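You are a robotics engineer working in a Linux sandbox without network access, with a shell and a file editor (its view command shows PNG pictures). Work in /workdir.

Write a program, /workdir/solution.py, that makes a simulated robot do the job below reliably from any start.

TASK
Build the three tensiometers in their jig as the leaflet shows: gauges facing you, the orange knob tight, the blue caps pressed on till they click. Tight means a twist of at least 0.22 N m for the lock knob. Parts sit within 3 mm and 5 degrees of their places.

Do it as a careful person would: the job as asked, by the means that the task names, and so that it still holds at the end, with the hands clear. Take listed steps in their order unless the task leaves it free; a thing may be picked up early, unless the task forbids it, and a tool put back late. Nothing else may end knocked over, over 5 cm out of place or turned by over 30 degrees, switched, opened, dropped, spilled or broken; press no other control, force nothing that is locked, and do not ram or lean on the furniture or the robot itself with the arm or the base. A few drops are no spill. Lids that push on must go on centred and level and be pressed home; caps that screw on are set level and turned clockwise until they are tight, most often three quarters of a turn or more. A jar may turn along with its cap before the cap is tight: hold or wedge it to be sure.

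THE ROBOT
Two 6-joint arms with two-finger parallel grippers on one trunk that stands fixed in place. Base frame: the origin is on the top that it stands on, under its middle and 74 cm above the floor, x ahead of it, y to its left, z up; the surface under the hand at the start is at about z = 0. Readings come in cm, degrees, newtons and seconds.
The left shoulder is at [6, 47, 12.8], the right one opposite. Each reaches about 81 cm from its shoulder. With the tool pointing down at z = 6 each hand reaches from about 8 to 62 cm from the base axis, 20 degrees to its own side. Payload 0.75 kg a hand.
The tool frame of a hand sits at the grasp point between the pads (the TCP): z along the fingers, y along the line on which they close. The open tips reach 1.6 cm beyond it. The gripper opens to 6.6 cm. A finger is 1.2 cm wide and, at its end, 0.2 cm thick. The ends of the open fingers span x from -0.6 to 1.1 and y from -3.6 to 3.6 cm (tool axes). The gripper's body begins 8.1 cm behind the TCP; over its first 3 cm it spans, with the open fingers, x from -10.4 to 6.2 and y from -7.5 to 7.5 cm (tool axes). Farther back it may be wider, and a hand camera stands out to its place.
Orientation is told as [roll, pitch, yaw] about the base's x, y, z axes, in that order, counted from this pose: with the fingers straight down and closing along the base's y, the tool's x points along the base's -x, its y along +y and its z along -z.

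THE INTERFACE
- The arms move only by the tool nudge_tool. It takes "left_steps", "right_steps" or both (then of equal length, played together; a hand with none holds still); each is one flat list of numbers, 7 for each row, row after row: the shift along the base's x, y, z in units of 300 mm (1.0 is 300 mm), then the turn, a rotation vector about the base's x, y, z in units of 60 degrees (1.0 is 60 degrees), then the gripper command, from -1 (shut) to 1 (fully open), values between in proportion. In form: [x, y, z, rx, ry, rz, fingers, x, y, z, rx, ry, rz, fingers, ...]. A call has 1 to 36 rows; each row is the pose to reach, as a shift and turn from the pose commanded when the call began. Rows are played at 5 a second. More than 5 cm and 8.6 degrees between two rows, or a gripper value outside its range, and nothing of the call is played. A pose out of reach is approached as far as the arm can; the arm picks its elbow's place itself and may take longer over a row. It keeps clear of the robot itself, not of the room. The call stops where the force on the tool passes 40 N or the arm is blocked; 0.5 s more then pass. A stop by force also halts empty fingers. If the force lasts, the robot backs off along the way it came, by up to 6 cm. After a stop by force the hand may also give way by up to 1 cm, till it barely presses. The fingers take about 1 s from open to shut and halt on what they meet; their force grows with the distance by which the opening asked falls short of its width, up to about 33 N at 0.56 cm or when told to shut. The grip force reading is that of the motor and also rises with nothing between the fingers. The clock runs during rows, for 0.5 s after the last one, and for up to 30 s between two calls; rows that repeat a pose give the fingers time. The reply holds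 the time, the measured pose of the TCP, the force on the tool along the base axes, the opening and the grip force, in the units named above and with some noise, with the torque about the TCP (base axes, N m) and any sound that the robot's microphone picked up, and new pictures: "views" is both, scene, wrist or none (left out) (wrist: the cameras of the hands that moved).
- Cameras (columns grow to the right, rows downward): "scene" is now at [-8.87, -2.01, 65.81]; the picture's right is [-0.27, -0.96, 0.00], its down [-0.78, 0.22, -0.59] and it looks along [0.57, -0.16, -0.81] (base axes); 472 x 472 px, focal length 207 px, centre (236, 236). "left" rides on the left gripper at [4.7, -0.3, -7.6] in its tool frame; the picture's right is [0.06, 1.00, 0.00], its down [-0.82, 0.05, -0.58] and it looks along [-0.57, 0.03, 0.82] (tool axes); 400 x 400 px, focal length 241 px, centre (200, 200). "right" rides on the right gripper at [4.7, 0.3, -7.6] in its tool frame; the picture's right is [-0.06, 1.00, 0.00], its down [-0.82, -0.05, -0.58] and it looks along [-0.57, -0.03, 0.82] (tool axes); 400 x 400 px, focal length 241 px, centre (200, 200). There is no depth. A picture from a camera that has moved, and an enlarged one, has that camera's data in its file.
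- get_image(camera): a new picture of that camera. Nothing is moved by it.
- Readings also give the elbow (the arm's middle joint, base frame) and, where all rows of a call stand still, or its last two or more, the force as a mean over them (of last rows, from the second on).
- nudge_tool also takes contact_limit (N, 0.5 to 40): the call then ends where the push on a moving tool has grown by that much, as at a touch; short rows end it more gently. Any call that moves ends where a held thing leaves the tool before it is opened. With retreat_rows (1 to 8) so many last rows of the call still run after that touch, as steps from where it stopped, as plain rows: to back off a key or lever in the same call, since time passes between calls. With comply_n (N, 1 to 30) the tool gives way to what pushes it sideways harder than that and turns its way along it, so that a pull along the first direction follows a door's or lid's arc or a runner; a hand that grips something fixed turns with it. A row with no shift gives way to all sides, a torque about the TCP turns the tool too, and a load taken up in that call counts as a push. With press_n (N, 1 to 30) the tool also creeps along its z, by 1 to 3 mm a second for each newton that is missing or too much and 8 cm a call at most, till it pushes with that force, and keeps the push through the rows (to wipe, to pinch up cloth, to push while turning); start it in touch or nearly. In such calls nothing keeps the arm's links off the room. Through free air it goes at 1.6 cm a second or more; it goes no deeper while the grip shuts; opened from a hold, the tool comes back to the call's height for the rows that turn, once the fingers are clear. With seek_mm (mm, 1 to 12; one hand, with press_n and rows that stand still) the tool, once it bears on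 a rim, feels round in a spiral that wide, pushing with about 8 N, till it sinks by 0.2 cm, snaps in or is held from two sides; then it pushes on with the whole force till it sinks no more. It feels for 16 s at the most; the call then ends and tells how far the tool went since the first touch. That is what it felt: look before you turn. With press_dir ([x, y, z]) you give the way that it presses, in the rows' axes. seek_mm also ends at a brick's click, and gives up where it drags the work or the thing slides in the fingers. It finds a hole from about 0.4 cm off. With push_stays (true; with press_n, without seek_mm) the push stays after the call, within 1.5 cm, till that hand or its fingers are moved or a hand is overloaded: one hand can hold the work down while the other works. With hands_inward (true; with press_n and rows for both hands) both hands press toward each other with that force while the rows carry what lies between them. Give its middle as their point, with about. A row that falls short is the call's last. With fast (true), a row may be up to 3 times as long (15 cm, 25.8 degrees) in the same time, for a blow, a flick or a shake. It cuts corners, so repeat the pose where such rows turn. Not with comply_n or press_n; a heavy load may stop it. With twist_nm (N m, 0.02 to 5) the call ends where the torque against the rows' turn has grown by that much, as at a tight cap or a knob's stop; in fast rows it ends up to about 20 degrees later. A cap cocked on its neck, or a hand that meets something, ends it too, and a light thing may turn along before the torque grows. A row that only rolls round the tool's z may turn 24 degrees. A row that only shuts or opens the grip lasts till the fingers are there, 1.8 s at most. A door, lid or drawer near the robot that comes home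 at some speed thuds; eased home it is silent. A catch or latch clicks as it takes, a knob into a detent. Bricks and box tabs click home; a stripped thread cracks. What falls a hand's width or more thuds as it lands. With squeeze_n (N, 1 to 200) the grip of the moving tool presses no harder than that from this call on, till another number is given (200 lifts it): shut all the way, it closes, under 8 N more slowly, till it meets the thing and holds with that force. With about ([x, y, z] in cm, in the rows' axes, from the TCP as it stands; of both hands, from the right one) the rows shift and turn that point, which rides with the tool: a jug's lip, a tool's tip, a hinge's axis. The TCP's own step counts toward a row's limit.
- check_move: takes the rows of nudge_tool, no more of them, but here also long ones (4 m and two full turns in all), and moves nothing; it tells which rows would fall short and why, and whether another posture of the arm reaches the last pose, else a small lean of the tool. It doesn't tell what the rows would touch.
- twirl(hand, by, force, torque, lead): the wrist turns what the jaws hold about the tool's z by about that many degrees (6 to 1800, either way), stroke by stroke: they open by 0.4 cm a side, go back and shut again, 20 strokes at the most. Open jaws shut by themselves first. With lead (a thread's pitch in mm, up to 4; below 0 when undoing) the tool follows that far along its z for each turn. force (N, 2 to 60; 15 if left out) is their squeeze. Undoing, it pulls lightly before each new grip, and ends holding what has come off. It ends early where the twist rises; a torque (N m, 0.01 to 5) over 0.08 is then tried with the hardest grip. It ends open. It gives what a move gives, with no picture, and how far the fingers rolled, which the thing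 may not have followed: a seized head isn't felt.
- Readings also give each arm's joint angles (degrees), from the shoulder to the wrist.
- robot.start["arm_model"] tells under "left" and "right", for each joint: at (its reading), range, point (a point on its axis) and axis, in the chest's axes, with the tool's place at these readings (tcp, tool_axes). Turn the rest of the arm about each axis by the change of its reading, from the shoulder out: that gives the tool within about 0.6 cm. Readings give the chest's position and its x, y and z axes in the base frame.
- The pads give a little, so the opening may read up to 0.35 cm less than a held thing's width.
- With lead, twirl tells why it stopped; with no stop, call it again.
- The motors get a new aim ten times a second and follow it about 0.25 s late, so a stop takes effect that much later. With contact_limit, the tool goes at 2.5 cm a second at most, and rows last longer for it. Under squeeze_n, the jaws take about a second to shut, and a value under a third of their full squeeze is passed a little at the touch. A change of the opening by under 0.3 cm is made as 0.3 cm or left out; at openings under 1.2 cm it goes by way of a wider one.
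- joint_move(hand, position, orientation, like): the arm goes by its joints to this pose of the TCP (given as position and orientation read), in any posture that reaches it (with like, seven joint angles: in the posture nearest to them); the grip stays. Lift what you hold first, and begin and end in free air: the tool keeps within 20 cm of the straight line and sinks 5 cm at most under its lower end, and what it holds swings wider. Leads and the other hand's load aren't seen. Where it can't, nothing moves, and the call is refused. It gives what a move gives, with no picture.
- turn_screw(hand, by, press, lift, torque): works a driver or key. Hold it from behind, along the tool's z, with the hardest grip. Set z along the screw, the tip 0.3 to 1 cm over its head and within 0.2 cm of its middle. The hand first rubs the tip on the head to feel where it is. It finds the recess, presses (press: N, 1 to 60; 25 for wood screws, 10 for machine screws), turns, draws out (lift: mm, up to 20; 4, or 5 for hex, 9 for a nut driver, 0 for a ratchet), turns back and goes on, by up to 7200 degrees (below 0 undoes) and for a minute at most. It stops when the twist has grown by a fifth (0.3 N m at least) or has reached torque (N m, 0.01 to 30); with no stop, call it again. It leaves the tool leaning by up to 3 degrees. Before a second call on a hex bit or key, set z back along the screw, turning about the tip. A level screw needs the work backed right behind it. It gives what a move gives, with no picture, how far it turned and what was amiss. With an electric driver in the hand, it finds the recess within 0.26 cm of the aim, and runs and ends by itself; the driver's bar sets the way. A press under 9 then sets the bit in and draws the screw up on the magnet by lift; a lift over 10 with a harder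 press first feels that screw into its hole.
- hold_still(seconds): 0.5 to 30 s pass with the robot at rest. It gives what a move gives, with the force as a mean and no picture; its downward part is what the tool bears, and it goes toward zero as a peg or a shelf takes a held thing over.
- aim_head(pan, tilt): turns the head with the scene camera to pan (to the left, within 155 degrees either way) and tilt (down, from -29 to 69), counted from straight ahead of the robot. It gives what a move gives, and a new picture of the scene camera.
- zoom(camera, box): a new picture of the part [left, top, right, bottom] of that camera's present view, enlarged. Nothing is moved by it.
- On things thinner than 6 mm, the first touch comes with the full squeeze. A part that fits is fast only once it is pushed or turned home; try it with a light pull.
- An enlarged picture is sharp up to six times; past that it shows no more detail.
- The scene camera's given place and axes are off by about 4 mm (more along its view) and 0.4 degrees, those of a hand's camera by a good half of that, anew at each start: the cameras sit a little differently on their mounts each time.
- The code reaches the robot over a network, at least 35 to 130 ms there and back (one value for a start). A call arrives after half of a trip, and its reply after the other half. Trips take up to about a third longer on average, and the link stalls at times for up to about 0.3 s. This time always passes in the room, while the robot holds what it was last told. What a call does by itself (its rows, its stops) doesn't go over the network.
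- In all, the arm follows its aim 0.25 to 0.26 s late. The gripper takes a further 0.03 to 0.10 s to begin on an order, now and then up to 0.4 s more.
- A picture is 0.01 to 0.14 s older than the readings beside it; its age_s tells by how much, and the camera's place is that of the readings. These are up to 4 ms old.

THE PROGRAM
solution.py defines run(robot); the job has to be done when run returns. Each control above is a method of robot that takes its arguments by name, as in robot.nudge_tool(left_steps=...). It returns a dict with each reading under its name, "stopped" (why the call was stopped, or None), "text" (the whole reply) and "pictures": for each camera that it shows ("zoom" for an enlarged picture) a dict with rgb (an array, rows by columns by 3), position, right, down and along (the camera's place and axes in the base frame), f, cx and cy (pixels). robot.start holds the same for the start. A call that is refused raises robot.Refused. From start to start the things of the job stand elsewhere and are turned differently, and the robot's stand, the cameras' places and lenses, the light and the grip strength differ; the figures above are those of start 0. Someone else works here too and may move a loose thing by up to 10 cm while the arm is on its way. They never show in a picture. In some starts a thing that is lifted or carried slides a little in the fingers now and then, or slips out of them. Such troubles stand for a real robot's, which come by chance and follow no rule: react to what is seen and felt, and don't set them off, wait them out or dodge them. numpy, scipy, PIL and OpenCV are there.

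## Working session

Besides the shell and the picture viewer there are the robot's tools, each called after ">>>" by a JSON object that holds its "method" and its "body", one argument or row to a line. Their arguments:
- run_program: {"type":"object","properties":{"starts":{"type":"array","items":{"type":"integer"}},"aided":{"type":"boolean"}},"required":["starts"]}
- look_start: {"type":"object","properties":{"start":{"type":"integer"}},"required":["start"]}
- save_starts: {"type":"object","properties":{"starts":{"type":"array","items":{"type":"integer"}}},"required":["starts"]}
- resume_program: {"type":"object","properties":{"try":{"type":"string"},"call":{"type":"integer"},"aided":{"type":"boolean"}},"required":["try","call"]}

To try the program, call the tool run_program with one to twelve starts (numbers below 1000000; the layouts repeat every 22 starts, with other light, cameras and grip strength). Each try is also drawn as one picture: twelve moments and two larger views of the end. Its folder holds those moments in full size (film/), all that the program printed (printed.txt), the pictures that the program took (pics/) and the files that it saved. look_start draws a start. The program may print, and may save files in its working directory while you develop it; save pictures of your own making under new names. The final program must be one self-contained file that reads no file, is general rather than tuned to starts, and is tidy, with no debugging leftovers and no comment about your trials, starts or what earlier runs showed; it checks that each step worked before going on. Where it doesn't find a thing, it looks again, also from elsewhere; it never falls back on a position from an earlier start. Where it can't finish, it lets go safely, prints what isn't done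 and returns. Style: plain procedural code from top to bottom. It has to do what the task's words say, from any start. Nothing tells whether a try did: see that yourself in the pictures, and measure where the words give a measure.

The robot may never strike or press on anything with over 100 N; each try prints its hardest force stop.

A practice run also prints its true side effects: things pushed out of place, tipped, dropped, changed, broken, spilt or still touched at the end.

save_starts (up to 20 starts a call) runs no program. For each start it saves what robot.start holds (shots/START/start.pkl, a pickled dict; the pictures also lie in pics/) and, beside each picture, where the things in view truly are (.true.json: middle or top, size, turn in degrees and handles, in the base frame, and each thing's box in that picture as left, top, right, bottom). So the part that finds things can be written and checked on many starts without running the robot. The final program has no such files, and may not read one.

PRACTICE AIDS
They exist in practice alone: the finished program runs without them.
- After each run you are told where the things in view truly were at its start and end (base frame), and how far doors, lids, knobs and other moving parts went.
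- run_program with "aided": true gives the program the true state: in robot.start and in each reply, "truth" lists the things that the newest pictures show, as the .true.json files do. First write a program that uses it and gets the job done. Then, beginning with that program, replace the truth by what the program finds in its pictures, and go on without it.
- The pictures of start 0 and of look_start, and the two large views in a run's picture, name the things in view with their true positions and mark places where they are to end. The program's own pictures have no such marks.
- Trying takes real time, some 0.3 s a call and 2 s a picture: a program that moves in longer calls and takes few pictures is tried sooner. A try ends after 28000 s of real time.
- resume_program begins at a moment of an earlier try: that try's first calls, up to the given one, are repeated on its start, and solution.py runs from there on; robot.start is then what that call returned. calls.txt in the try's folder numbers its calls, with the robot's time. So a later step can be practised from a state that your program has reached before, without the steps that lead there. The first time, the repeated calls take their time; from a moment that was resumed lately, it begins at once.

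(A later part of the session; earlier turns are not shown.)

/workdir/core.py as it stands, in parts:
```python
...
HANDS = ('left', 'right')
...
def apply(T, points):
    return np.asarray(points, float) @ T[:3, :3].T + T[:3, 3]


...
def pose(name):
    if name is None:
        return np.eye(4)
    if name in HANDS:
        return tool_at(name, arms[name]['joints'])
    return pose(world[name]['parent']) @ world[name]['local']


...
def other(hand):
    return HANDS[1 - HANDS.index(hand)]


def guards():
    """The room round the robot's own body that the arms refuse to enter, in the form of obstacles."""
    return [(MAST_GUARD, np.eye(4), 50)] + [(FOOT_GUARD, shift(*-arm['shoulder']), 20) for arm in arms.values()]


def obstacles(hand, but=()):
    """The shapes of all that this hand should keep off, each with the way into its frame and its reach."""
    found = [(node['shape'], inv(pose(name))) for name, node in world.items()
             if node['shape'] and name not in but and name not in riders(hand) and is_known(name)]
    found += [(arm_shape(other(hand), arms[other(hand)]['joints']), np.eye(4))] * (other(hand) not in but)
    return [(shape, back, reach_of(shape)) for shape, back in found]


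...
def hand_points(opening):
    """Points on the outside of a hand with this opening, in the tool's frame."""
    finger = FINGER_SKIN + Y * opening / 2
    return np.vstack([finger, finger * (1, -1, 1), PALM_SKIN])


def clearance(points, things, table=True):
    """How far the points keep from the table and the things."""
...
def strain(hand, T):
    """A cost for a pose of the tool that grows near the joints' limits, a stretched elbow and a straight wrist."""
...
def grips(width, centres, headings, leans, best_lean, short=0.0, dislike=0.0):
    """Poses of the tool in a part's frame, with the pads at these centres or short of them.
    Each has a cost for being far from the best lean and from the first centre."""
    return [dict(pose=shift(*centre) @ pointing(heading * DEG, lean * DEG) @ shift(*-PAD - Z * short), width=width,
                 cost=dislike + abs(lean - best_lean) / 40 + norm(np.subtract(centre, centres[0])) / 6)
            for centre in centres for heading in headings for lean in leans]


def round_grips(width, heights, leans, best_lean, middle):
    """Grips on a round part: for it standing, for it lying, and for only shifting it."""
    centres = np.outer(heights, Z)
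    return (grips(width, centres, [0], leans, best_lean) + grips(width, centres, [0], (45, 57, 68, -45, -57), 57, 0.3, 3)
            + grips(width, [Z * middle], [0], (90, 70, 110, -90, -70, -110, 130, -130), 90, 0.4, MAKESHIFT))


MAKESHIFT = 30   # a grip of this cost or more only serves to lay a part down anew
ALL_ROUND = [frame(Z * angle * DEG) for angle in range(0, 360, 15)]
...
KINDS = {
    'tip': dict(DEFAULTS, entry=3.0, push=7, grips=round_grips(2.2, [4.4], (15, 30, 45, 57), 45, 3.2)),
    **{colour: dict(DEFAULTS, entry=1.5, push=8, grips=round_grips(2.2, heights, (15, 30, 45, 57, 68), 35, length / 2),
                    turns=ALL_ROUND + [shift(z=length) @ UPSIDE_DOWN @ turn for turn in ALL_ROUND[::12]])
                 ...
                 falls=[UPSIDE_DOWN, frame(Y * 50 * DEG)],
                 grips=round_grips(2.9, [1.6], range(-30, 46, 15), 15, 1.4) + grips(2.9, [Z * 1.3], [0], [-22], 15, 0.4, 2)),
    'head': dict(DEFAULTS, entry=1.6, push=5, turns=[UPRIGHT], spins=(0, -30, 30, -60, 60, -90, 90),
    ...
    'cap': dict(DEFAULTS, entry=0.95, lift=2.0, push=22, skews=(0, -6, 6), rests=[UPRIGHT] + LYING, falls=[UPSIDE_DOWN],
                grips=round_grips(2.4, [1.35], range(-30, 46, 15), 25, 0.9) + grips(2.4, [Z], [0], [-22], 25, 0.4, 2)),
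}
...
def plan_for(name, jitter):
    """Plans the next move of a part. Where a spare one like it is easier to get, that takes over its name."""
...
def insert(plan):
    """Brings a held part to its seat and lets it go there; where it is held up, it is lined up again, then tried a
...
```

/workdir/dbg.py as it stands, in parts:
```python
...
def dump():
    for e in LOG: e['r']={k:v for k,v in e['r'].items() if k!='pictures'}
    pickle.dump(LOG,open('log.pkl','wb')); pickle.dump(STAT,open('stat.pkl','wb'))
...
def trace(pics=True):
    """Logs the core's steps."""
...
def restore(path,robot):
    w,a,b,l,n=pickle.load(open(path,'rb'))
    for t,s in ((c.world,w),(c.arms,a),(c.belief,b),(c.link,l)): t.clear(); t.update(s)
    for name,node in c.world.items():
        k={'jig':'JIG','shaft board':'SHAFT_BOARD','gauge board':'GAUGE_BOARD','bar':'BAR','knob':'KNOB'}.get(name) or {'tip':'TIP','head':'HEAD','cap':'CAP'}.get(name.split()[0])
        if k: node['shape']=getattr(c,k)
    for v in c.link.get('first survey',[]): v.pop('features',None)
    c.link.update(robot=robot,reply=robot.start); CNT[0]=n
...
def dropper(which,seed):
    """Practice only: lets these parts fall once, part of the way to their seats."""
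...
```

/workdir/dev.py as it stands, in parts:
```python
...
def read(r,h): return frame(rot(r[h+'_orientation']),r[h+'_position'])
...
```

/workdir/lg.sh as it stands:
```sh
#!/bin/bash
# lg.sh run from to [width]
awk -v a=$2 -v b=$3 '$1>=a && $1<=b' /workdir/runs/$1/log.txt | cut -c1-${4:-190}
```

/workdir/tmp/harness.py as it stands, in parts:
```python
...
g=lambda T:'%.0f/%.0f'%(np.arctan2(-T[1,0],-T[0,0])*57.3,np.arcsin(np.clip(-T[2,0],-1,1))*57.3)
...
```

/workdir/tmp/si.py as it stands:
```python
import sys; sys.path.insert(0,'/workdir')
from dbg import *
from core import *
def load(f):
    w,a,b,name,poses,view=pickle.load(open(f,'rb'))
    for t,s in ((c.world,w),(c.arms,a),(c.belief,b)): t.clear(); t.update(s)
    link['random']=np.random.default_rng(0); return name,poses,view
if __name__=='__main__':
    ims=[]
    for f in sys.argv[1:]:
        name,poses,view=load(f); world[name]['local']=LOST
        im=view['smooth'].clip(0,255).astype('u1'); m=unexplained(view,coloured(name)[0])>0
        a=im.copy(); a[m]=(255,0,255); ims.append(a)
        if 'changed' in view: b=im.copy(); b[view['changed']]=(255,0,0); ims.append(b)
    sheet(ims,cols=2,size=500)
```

View /workdir/runs/035_start6/film.png

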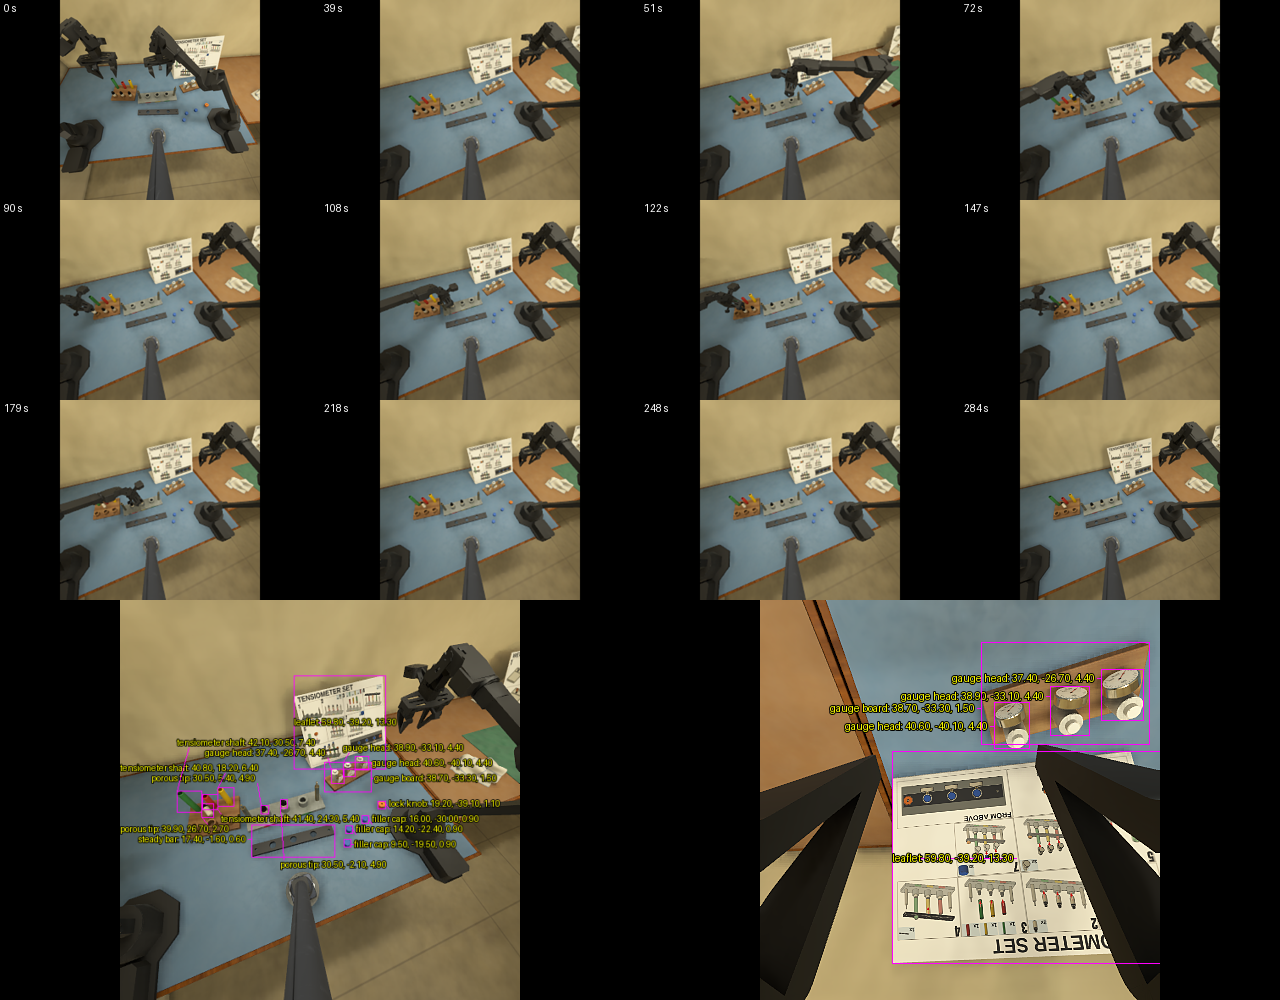

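>>> {"method": "resume_program", "body": {
  "try": "034_start3",
  "call": 78
}}

```text
start 3: the program ran to its end; ended at 285 s after 82 calls; force stops 0; side effects: none; picture: runs/036_start3/film.png
truly, at the start (base frame, cm): porous tip middle [14.6, 24.0, 4.9], turned -171.0 degrees; tensiometer shaft middle [23.9, 19.2, 5.4], turned -171.0 degrees; gauge head middle [41.0, -35.3, 4.4], turned -95.0 degrees; porous tip middle [15.6, 17.9, 4.9], turned -171.0 degrees; tensiometer shaft middle [24.8, 13.0, 6.4], turned -171.0 degrees; gauge head middle [38.9, -41.5, 4.4], turned -118.0 degrees; porous tip middle [16.5, 11.8, 4.9], turned -171.0 degrees; tensiometer shaft middle [22.9, 25.3, 7.4], turned -171.0 degrees; gauge head middle [36.6, -48.4, 4.4], turned -103.0 degrees; steady bar middle [16.4, -15.6, 0.6], turned -89.0 degrees; filler cap middle [27.3, -33.3, 0.9], turned -150.0 degrees; filler cap middle [19.0, -35.2, 0.9], turned 175.0 degrees; filler cap middle [25.4, -40.5, 0.9], turned 170.0 degrees; lock knob middle [25.8, -49.4, 1.1], turned -168.0 degrees; shaft board middle [19.7, 18.5, 1.8], turned -81.0 degrees; gauge board middle [38.6, -41.6, 1.5], turned -109.0 degrees
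truly, at the end (base frame, cm): porous tip middle [30.5, -4.6, 4.9], turned -180.0 degrees; tensiometer shaft middle [23.7, 19.0, 5.4], turned -172.0 degrees; gauge head middle [41.0, -35.3, 4.4], turned -95.0 degrees; porous tip middle [30.5, -12.1, 4.9], turned -87.0 degrees; tensiometer shaft middle [24.6, 12.9, 6.4], turned -171.0 degrees; gauge head middle [38.9, -41.5, 4.4], turned -118.0 degrees; porous tip middle [30.5, -19.5, 4.9], turned 47.0 degrees; tensiometer shaft middle [22.8, 25.1, 7.4], turned -172.0 degrees; gauge head middle [36.6, -48.4, 4.4], turned -103.0 degrees; steady bar middle [16.4, -15.6, 0.6], turned -89.0 degrees; filler cap middle [27.3, -33.3, 0.9], turned -150.0 degrees; filler cap middle [19.0, -35.2, 0.9], turned 175.0 degrees; filler cap middle [25.4, -40.5, 0.9], turned 170.0 degrees; lock knob middle [25.8, -49.4, 1.1], turned -168.0 degrees; gauge board middle [38.6, -41.6, 1.5], turned -109.0 degrees; leaflet middle [61.8, -43.9, 13.3], turned -90.0 degrees
```

```bash
cd /workdir && ./lg.sh 036_start3 0 1000 220 | grep -v "  move" | head -70
```

```text
78 CHECKPOINT tip 1 78
79 travel left True t 150.30 q [ -0. -19.  95.  -2.  93.  -2.] miss [ 0.01 -0.23  0.2 ]
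82 SIGHT scene camera tip 1 75 1.35 [21.3  4.6  2.1] t76 y122; 1.22 [21.7  4.9  1.1] t87 y126; 1.20 [21.1  4.6  2.3] t81 y44;
82 SIGHT scene camera tip 1 75 1.34 [21.8  4.6  0.9] t88 y107; 1.32 [22.1  4.8  0.4] t76 y87; 1.31 [22.1  4.8  0.3] t76 y-92;
83 fingers left 6.60 6.59 0.00
84 travel left True t 161.40 q [-67.   5. 100.  -2.  60.  -2.] miss [ 0.23 -0.3   0.17]
84 TAKE_VANTAGE ['left'] True
85 SIGHT left camera tip 1 76 1.75 [22.   5.1  0.7] t65 y117; 1.68 [22.1  5.1  0.6] t65 y78; 1.60 [22.1  5.1  0.6] t64 y-100;
85 ADOPT tip 1 True [22.05  5.08  0.65] tilt 65 yaw 117 fit 0.86 col 1.00
85 FIND_AGAIN ['tip 1'] True
85 LOCATE ['tip 1'] True
85 PLAN tip 1 right at [22.05  5.08  0.65] tilt 65 (head 87 lean 4 z 3.6) (head 165 lean 68 z 6.7) spin 0 w 2.20
86 travel left True t 170.70 q [  1. -19.  95.  -3.  93.  -2.] miss [-0.12 -0.12  0.24]
87 fingers right 4.00 3.97 0.10
88 travel right True t 179.60 q [ 74.  65.  22.  -1.  89. -17.] miss [0.1  0.38 0.07]
89 look right tip 1 + 0.76,1.00 d0.25 
91 look right tip 1 + 0.81,1.00 d0.10 
99 fingers right 0 2.07 32.80
99 TAKE ['tip 1'] True
100 LIFT ['tip 1'] True
101 travel right True t 199.80 q [  35.   54.   58.   51.  114. -131.] miss [-0.21  0.35  0.07]
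102 look right jig + 0.85,1.00 d0.13 | tip 1 + 0.78,0.97 d0.11 
103 look scene jig + 0.79,0.98 d0.01 | tip 1 + 0.77,1.00 d0.17 
105 look right jig + 0.93,1.00 d0.15 | tip 1 + 0.80,0.97 d0.00 
111 LINE_UP ['tip 1'] True
120 LOWER ['tip 1'] -0.00
121 fingers right 4.00 3.97 0.10
122 INSERT ['tip 1'] True
123 look right jig + 0.90,1.00 d0.08 | tip 1 + 0.82,0.95 d0.24 
124 look scene jig + 0.79,0.97 d0.01 | tip 1 + 0.84,1.00 d0.04 
124 CHECK ['right', 'tip 1'] True
124 FIT tip 1 True [ 0.04 -0.05 -0.01 -0.05 -0.02  0.43] t 226.00
124 CHECKPOINT tip 2 124
124 PLAN tip 2 right at [16.05 11.92  1.55] tilt 0 (head 114 lean 45 z 6.8) (head -30 lean 45 z 6.8) spin 0 w 2.20
125 fingers right 4.00 3.97 0.10
126 travel right True t 234.90 q [ 70.  41.  70.  46.  41. -75.] miss [ 0.01 -0.16  0.39]
127 look right shaft board + 0.82,0.86 d0.25 | green shaft + 0.99,0.98 d0.01 | red shaft + 0.94,1.00 d0.03 | tip 2 + 0.83,1.00 d0.01 | yellow shaft + 0.95,0.82 d0.01 
129 look right shaft board + 0.79,0.92 d0.06 | tip 2 + 0.78,1.00 d0.04 
136 fingers right 0 2.07 32.50
136 TAKE ['tip 2'] True
137 LIFT ['tip 2'] True
138 travel right True t 256.00 q [ 71.  20. 100. -45.  76. 114.] miss [-0.13 -0.06 -0.24]
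139 look right jig + 0.84,1.00 d0.20 | tip 2 + 0.87,1.00 d0.23 
140 look scene jig + 0.66,0.95 d0.08 | tip 2 ? 
143 look right jig + 0.85,1.00 d0.04 | tip 2 + 0.88,1.00 d0.02 
147 LINE_UP ['tip 2'] True
155 LOWER ['tip 2'] -0.09
156 fingers right 4.00 3.97 0.00
157 INSERT ['tip 2'] True
158 look right jig + 0.86,1.00 d0.02 | tip 2 + 0.77,1.00 d0.08 
159 look scene jig + 0.68,0.95 d0.03 | tip 2 ? 
159 CHECK ['right', 'tip 2'] True
159 FIT tip 2 True [ 0.06  0.04 -0.03  0.01 -0.11 -0.75] t 279.20
160 travel right True t 284.60 q [ -0. -18.  95.   0.  93.  -4.] miss [ 0.11  0.19 -0.04]
```

```bash
cd /workdir && cat tmp/tfind.py; cat tmp/si4.py; cat tmp/harness.py
```

```text
import sys,time,json,os; sys.path.insert(0,'/workdir')
from dbg import *
from core import *
import core
def pic(path):
    d=json.load(open(path[:-4]+'.json')); d['rgb']=np.array(Image.open(path).convert('RGB')); return d
def setup(d):
    L=pickle.load(open(d+'/log.pkl','rb')); st=dict(L[0]['r']); st['pictures']={k:pic(f'{d}/pics/000_{k}.png') for k in('left','right','scene')}
    begin(Fake(st)); first=next(i for i,e in enumerate(L) if e['call']=='zoom')
    for e in L[1:first]: note(e['r'])
    P=[pic(f) for f in sorted(glob.glob(d+'/pics/*_zoom.png'))[:4]]
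    put('scene camera',None,camera_reading(P[0]),spread(.3,.55,.4,.4))
    if P[3]['position']!=P[0]['position']: P[3]=pic(sorted(glob.glob(d+'/pics/*_scene.png'))[1])
    V=[view_of('scene',p) for p in P]; whole=min(V,key=lambda v:v['f']); V=[v for v in V if v is not whole]
    learn_mat(whole); list_things(); return V,whole
if __name__=='__main__':
  for d in sys.argv[1:]:
    V,whole=setup(d); t=time.time()
    ok=[find(n,V) for n in FIXTURES+('bar','knob','cap 0','cap 1','cap 2')]
    mark_leaflet(whole)
    print(d[5:],'%.0fs'%(time.time()-t),all(ok) or ok,'jig',pose('jig')[:2,3].round(1),'caps',*[pose(f'cap {i}')[:2,3].round(1) for i in range(3)],flush=True)
import sys,time; sys.path.insert(0,'/workdir/tmp')
from si import *
from harness import oracle,g
name,poses,view=load(sys.argv[1]); world[name]['local']=LOST; link['worker']='right'
for n,node in world.items():
    k={'tip':'TIP','head':'HEAD','cap':'CAP'}.get(n.split()[0])
    if k: node['shape']=getattr(c,k)
r=c.sightings(view,name,poses,10); T=best_of(r)[0]; put(name,None,T,np.zeros(6))
print(T[:3,3],'leaflet',pose('leaflet')[:3,3])
hand='right'
for grip in kind_of(name)['grips']:
    G=T@grip['pose']
    if G[2,2]>-0.3: continue
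    pts=apply(G,hand_points(opening_for(grip['width'])))
    worst=min((clearance(pts,[(node['shape'],inv(pose(n)),100)],False),n) for n,node in world.items() if node['shape'] and n not in HANDS)
    print(grip['width'],'%.1f'%grip['cost'],g(G),'strain %.1f'%strain(hand,G),'%.2f %s'%worst,'table %.1f'%pts[:,2].min())
t=time.time(); print(plan_grip(name)); print(plan_relay(name,0),time.time()-t)
import sys,pickle,time; sys.path.insert(0,'/workdir')
import dbg, core as c
from core import *
LAY=pickle.load(open('/workdir/tmp/layouts.pkl','rb'))
def oracle(hand,T): return clearance(apply(T,hand_points(5.5)),guards(),table=False)>0.6
c.is_allowed=oracle
def setup(s):
    st=pickle.load(open(f'/workdir/shots/{s}/start.pkl','rb')); begin(dbg.Fake(st)); list_things(); L=LAY[s]; Z6=np.zeros(6)
    by=lambda k:[t for t in L['things'] if k in t['name']]
    put('jig',None,shift(round(L['jig'][0,3]/5)*5+.5,L['jig'][1,3]),Z6)
    put('leaflet',None,shift(pose('jig')[0,3]+(15 if s in (4,8) else 17),pose('jig')[1,3]-8),Z6,L['leaflet'][1])
    tips=by('porous'); yaw=(tips[0]['yaw']+180)*DEG; mid=np.mean([t['centre'] for t in tips],0)*(1,1,0)
    put('shaft board',None,frame(Z*yaw,mid)@shift(4.2),Z6)
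    for t in by('tensiometer shaft'):
        n={7.5:'red',9.5:'yellow',11.5:'green'}[t['size'][2]]+' shaft'; world[n]['local']=inv(pose('shaft board'))@shift(*t['centre'][:2],BOARD_TOP)
    hs=sorted(by('gauge head'),key=lambda t:-t['centre'][1]); gb=by('gauge board')
    yaw=(gb[0]['yaw']+90)*DEG if gb else (hs[0]['yaw']+76)*DEG
    put('gauge board',None,frame(Z*yaw,np.array((gb[0] if gb else hs[1])['centre'])*(1,1,0)),Z6)
    for i,t in enumerate(hs): world[f'head {i}']['local']=world[f'head {i}']['local']@frame(Z*((t['yaw']+90)*DEG-yaw))
    b=by('steady')[0]; put('bar',None,frame(Z*(b['yaw']+90)*DEG,np.array(b['centre'])*(1,1,0)),Z6)
    put('knob',None,shift(*by('knob')[0]['centre'][:2]),Z6)
    for i,t in enumerate(by('filler')): put(f'cap {i}',None,shift(*t['centre'][:2]),Z6)
    for h in HANDS:
        arms[h]['joints']=joints_for(h,shift(*arms[h]['shoulder']*(1,1,0))@shift(23,0,29)@pointing(0,10*DEG))
g=lambda T:'%.0f/%.0f'%(np.arctan2(-T[1,0],-T[0,0])*57.3,np.arcsin(np.clip(-T[2,0],-1,1))*57.3)
def cost(name,plan):
    hand=plan['hand']; T=pose(name)@plan['take']
    return pose_cost(hand,T,plan['width'],hover_height(name,T),obstacles(hand,[other(hand)])+guards()),pose_cost(hand,seat_of(name)@frame(Z*plan['spin'])@plan['hold'],plan['width'],kind_of(name)['entry']+1.5,obstacles(hand,[other(hand),name]))
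if __name__=='__main__':
  for s in [int(a) for a in sys.argv[1:]]:
    setup(s); t0=time.time(); line=[]
    for name in SEATS:
        plan=plan_for(name,0)
        if not plan: line.append(name+' NONE')
        elif 'place' in plan: line.append(name+' RELAY')
        else:
            link['worker']=plan['hand']; a,b=cost(name,plan)
            if a+b>4 or plan['spin']: line.append('%s %s %s>%s h%.0f s%.0f (%.0f,%.0f)'%(name,plan['hand'][0],g(pose(name)@plan['take']),g(seat_of(name)@plan['hold']),plan['hold'][2,3],plan['spin']/DEG,a,b))
        put(name,'jig',inv(pose('jig'))@seat_of(name),np.zeros(6))
    print(s,'%.0fs'%(time.time()-t0),' | '.join(line),flush=True)
```

```bash
cd /workdir && export OMP_NUM_THREADS=1 && (python3 tmp/tfind.py runs/026_start* > tmp/tfind.out 2>&1 &) ; cat > tmp/t35.py <<'E'
import sys,time; sys.path.insert(0,'/workdir/tmp'); sys.path.insert(0,'/workdir')
from harness import oracle,g
import dbg, core as c, pickle
from core import *
class R: start=None
dbg.restore('/workdir/runs/035_start6/cp_tip_2.pkl',R)
name='tip 2'; T=pose(name); print(T[:3,3],T[:3,2])
for hand in HANDS:
  things=obstacles(hand,[other(hand)])+guards()
  for mid in (0.8,1.5,2.3,3.2,4.4):
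   for op in (4.0,3.2):
    best=(-9,)
    for lean in (90,70,110,-90,-70,-110,130,-130,45,57,-45,-57):
      for turn in ALL_ROUND:
        G=T@turn@grips(2.2,[Z*mid],[0],[lean],90,0.4)[0]['pose']
        if G[2,2]>-.3 or strain(hand,G)>30: continue
        pts=apply(G,hand_points(op)); r=min(clearance(pts+Z*h,things) for h in (0,2,4))
        best=max(best,(r,lean,g(G)))
    print(hand,mid,op,best)
E
python3 tmp/t35.py
```

```text
[36.87 24.83  2.68] [ 0.91  0.41 -0.  ]
left 0.8 4.0 (np.float64(0.4796440586561326), -110, '-156/-20')
left 0.8 3.2 (np.float64(0.4867376832908976), -110, '-156/-20')
left 1.5 4.0 (np.float64(0.47935038523002826), -110, '-156/-20')
left 1.5 3.2 (np.float64(0.4864440098647933), -110, '-156/-20')
left 2.3 4.0 (np.float64(-0.07263802841097133), 130, '36/39')
left 2.3 3.2 (np.float64(0.16853142531803056), 130, '23/40')
left 3.2 4.0 (np.float64(-0.38768073093811717), 90, '24/-0')
left 3.2 3.2 (np.float64(-0.07869009446015585), 130, '36/39')
left 4.4 4.0 (np.float64(-0.41016551256830636), 110, '34/17')
left 4.4 3.2 (np.float64(-0.21634024147766007), 110, '34/17')
right 0.8 4.0 (-9,)
right 0.8 3.2 (-9,)
right 1.5 4.0 (-9,)
right 1.5 3.2 (-9,)
right 2.3 4.0 (-9,)
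right 2.3 3.2 (-9,)
right 3.2 4.0 (-9,)
right 3.2 3.2 (-9,)
right 4.4 4.0 (-9,)
right 4.4 3.2 (-9,)
```

```bash
cd /workdir && export OMP_NUM_THREADS=1 && python3 - <<'E'
p='src/g_plan.py'; s=open(p).read()
s=s.replace("def round_grips(width, heights, leans, best_lean, middle):","def round_grips(width, heights, leans, best_lean, middles):")
s=s.replace("grips(width, [Z * middle], [0], (90, 70, 110, -90, -70, -110, 130, -130), 90, 0.4, MAKESHIFT))","grips(width, np.outer(middles, Z), [0], (90, 70, 110, -90, -70, -110, 130, -130), 90, 0.4, MAKESHIFT))")
s=s.replace("(15, 30, 45, 57), 45, 3.2))","(15, 30, 45, 57), 45, (3.2, 1.5)))")
s=s.replace("35, length / 2),","35, (length / 2, 1.5)),")
s=s.replace("range(-30, 46, 15), 15, 1.4)","range(-30, 46, 15), 15, [1.4])").replace("range(-30, 46, 15), 25, 0.9)","range(-30, 46, 15), 25, [0.9])")
open(p,'w').write(s)
E
python3 build.py && cat > tmp/t35.py <<'E'
import sys,time; sys.path.insert(0,'/workdir/tmp'); sys.path.insert(0,'/workdir')
from harness import oracle,g
import dbg, core as c, pickle
from core import *
class R: start=None
dbg.restore('/workdir/runs/035_start6/cp_tip_2.pkl',R)
t=time.time(); p=plan_for('tip 2',0); print(time.time()-t, p and (p['hand'],g(pose('tip 2')@p['take']),p.get('place')))
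E
python3 tmp/t35.py; cat tmp/tfind.out
```

```text
5.429327011108398 ('left', '24/20', array([[ 0.  ,  0.87,  0.5 , 41.24],
       [-0.  ,  0.5 , -0.87,  7.04],
       [-1.  ,  0.  ,  0.  ,  1.1 ],
       [ 0.  ,  0.  ,  0.  ,  1.  ]]))
026_start23 21s True jig [ 30.4 -12.3] caps [ 21.7 -32.5] [ 21.1 -43.1] [ 16.8 -33.8]
```

```bash
cd /workdir && cat > solution.py <<'E'
import sys; sys.path.insert(0, '/workdir')
import os, dbg, core as c
dbg.trace()
def run(robot):
    q=open('/workdir/tmp/dropq.txt').read().split('\n')
    key=str(robot.start['left_position']); k=len(open('/workdir/tmp/dropdone.txt').read().split('\n'))-1
    try: open('/workdir/tmp/dropdone.txt','a').write(key+'\n')
    except Exception as e: print('cannot write',e); k=int(sum(robot.start['left_position'])*100)%3
    print(os.getcwd(),q[k])
    dbg.dropper(q[k].split(','),k+5)
    try:
        c.run(dbg.Rec(robot))
    finally:
        dbg.dump()
E
printf 'yellow shaft,knob,cap 0\nbar,head 1,cap 2\ngreen shaft,knob,head 0\n' > tmp/dropq.txt; : > tmp/dropdone.txt; sleep 420; cat tmp/tfind.out
```

```text
026_start23 21s True jig [ 30.4 -12.3] caps [ 21.7 -32.5] [ 21.1 -43.1] [ 16.8 -33.8]
026_start24 21s True jig [ 30.3 -11.9] caps [ 30.9 -36.1] [ 22.2 -32.1] [ 19.6 -40.4]
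026_start26 24s True jig [ 35.6 -27.1] caps [ 26.9 -52.4] [ 21.8 -51.5] [ 27.6 -47.9]
026_start27 21s True jig [ 30.6 -11.4] caps [ 17.5 -34.3] [ 26.7 -36.9] [ 11.2 -34.6]
026_start30 24s True jig [ 35.7 -27. ] caps [ 28.5 -52. ] [ 26.9 -46.5] [ 21.8 -47.1]
026_start36 22s True jig [ 29.9 -11.5] caps [ 20.1 -38.5] [ 20.3 -30.3] [ 25.2 -35.6]
026_start38 21s True jig [ 30.4 -11.7] caps [ 23.6 -47.4] [ 10.9 -22.4] [ 10.9 -31.2]
026_start39 19s True jig [ 30.2 -11.7] caps [ 20.9 -37.5] [ 15.4 -28.1] [  9.  -26.7]
026_start41 23s True jig [25.9 -6.4] caps [ 25.6 -32.6] [ 14.1 -32.7] [ 11.7 -27.9]
026_start42 19s True jig [ 30.4 -22. ] caps [ 20.2 -45.7] [ 28.9 -43.9] [ 11.6 -34.5]
```

>>> {"method": "run_program", "body": {
  "starts": [25,29,31]
}}

```text
start 25: the program ran to its end; ended at 1756 s after 1043 calls; force stops 5, the hardest at 46 N; side effects: none; picture: runs/037_start25/film.png
truly, at the start (base frame, cm): porous tip middle [14.6, 24.0, 4.9], turned -171.0 degrees; tensiometer shaft middle [23.9, 19.2, 5.4], turned -171.0 degrees; gauge head middle [41.0, -35.3, 4.4], turned -95.0 degrees; porous tip middle [15.6, 17.9, 4.9], turned -171.0 degrees; tensiometer shaft middle [24.8, 13.0, 6.4], turned -171.0 degrees; gauge head middle [38.9, -41.5, 4.4], turned -118.0 degrees; porous tip middle [16.5, 11.8, 4.9], turned -171.0 degrees; tensiometer shaft middle [22.9, 25.3, 7.4], turned -171.0 degrees; gauge head middle [36.6, -48.4, 4.4], turned -103.0 degrees; steady bar middle [16.4, -15.6, 0.6], turned -89.0 degrees; filler cap middle [27.3, -33.3, 0.9], turned -150.0 degrees; filler cap middle [19.0, -35.2, 0.9], turned 175.0 degrees; filler cap middle [25.4, -40.5, 0.9], turned 170.0 degrees; lock knob middle [25.8, -49.4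, 1.1], turned -168.0 degrees; shaft board middle [19.7, 18.5, 1.8], turned -81.0 degrees; gauge board middle [38.6, -41.6, 1.5], turned -109.0 degrees
truly, at the end (base frame, cm): tensiometer shaft middle [30.5, -4.5, 10.4], turned -58.0 degrees; gauge head middle [41.0, -35.3, 4.4], turned -94.0 degrees; tensiometer shaft middle [30.5, -11.9, 11.4], turned 169.0 degrees; gauge head middle [38.9, -41.5, 4.4], turned -118.0 degrees; tensiometer shaft middle [30.5, -19.4, 12.4], turned -155.0 degrees; gauge head middle [36.6, -48.4, 4.4], turned -103.0 degrees; steady bar middle [30.4, -11.9, 11.1], turned -90.0 degrees; filler cap middle [27.3, -33.3, 0.9], turned -150.0 degrees; filler cap middle [19.0, -35.2, 0.9], turned 175.0 degrees; filler cap middle [25.2, -40.6, 0.9], turned 173.0 degrees; lock knob middle [30.9, -37.4, 1.3], turned 96.0 degrees; gauge board middle [38.6, -41.6, 1.5], turned -109.0 degrees; leaflet middle [61.8, -43.9, 13.3], turned -90.0 degrees; shaft board middle [19.7, 18.5, 1.8], turned -81.0 degrees
/workdir/runs/037_start25 green shaft,knob,head 0
Not done: knob, head 0, head 1, head 2, cap 0, cap 1, cap 2

start 29: the program ran to its end; ended at 3037 s after 2470 calls; force stops 0; side effects: none; picture: runs/037_start29/film.png
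truly, at the start (base frame, cm): porous tip middle [13.6, 6.2, 4.9], turned -163.0 degrees; tensiometer shaft middle [23.5, 2.7, 5.4], turned -163.0 degrees; gauge head middle [37.8, -52.9, 4.4], turned -42.0 degrees; porous tip middle [15.4, 0.2, 4.9], turned -163.0 degrees; tensiometer shaft middle [25.3, -3.2, 6.4], turned -163.0 degrees; gauge head middle [41.5, -58.4, 4.4], turned -65.0 degrees; porous tip middle [17.2, -5.7, 4.9], turned -163.0 degrees; tensiometer shaft middle [21.7, 8.6, 7.4], turned -163.0 degrees; gauge head middle [45.5, -64.4, 4.4], turned -50.0 degrees; steady bar middle [23.3, -27.5, 0.6], turned -93.0 degrees; filler cap middle [16.6, -36.8, 0.9], turned -155.0 degrees; filler cap middle [23.1, -50.5, 0.9], turned 149.0 degrees; filler cap middle [28.2, -48.7, 0.9], turned 168.0 degrees; lock knob middle [18.0, -58.8, 1.1], turned -179.0 degrees; gauge board middle [41.4, -58.7, 1.5], turned -56.0 degrees
truly, at the end (base frame, cm): tensiometer shaft middle [35.5, -19.6, 10.4], turned 134.0 degrees; gauge head middle [37.8, -52.9, 4.4], turned -42.0 degrees; porous tip middle [35.5, -27.0, 4.9], turned 164.0 degrees; tensiometer shaft middle [38.1, -5.8, 1.1], turned -87.0 degrees; gauge head middle [41.5, -58.4, 4.4], turned -65.0 degrees; porous tip middle [35.4, -34.5, 4.9], turned 106.0 degrees; tensiometer shaft middle [21.5, 8.2, 7.4], turned -163.0 degrees; gauge head middle [45.5, -64.4, 4.4], turned -50.0 degrees; steady bar middle [23.1, -28.0, 0.6], turned -93.0 degrees; filler cap middle [16.6, -36.8, 0.9], turned -155.0 degrees; filler cap middle [23.1, -50.5, 0.9], turned 149.0 degrees; filler cap middle [28.2, -48.7, 0.9], turned 168.0 degrees; lock knob middle [18.0, -58.8, 1.1], turned -179.0 degrees; gauge board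 middle [41.4, -58.7, 1.5], turned -56.0 degrees; leaflet middle [63.5, -63.7, 13.3], turned -87.0 degrees
/workdir/runs/037_start29 yellow shaft,knob,cap 0
Not done: yellow shaft, green shaft, bar, knob, head 0, head 1, head 2, cap 0, cap 1, cap 2

start 31: the program ran to its end; ended at 1567 s after 849 calls; force stops 0; side effects: tens cap0 on the floor; picture: runs/037_start31/film.png
truly, at the start (base frame, cm): porous tip middle [25.8, 17.9, 4.9], turned 176.0 degrees; tensiometer shaft middle [33.8, 11.1, 5.4], turned 176.0 degrees; gauge head middle [35.5, -47.1, 4.4], turned -83.0 degrees; porous tip middle [25.4, 11.7, 4.9], turned 176.0 degrees; tensiometer shaft middle [33.4, 4.9, 6.4], turned 176.0 degrees; gauge head middle [34.7, -53.6, 4.4], turned -106.0 degrees; porous tip middle [25.0, 5.5, 4.9], turned 176.0 degrees; tensiometer shaft middle [34.2, 17.3, 7.4], turned 176.0 degrees; gauge head middle [33.9, -60.9, 4.4], turned -91.0 degrees; steady bar middle [19.7, -22.7, 0.6], turned -89.0 degrees; filler cap middle [8.3, -35.1, 0.9], turned -151.0 degrees; filler cap middle [12.8, -36.5, 0.9], turned 171.0 degrees; filler cap middle [18.2, -57.1, 0.9], turned 176.0 degrees; lock knob middle [18.8, -63.8, 1.1], turned -177.0 degrees; gauge board middle [34.5, -53.8, 1.5], turned -97.0 degrees; leaflet middle [61.2, -56.0, 13.3], turned -86.0 degrees
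truly, at the end (base frame, cm): gauge head middle [29.3, -14.5, 15.2], turned -90.0 degrees; tensiometer shaft middle [30.4, -22.0, 11.4], turned 171.0 degrees; gauge head middle [29.3, -22.0, 17.2], turned -90.0 degrees; porous tip middle [30.5, -29.5, 4.9], turned 106.0 degrees; tensiometer shaft middle [30.4, -29.5, 12.4], turned -105.0 degrees; gauge head middle [29.3, -29.5, 19.2], turned -90.0 degrees; steady bar middle [30.6, -22.0, 11.1], turned 90.0 degrees; filler cap middle [30.1, -22.0, 19.9], turned 104.0 degrees; filler cap middle [30.1, -14.5, 17.9], turned -140.0 degrees; lock knob middle [30.5, -35.5, 12.7], turned -123.0 degrees; gauge board middle [34.2, -53.7, 1.5], turned -96.0 degrees; leaflet middle [61.2, -56.0, 13.3], turned -86.0 degrees
/workdir/runs/037_start31 bar,head 1,cap 2
Not done: cap 2
```

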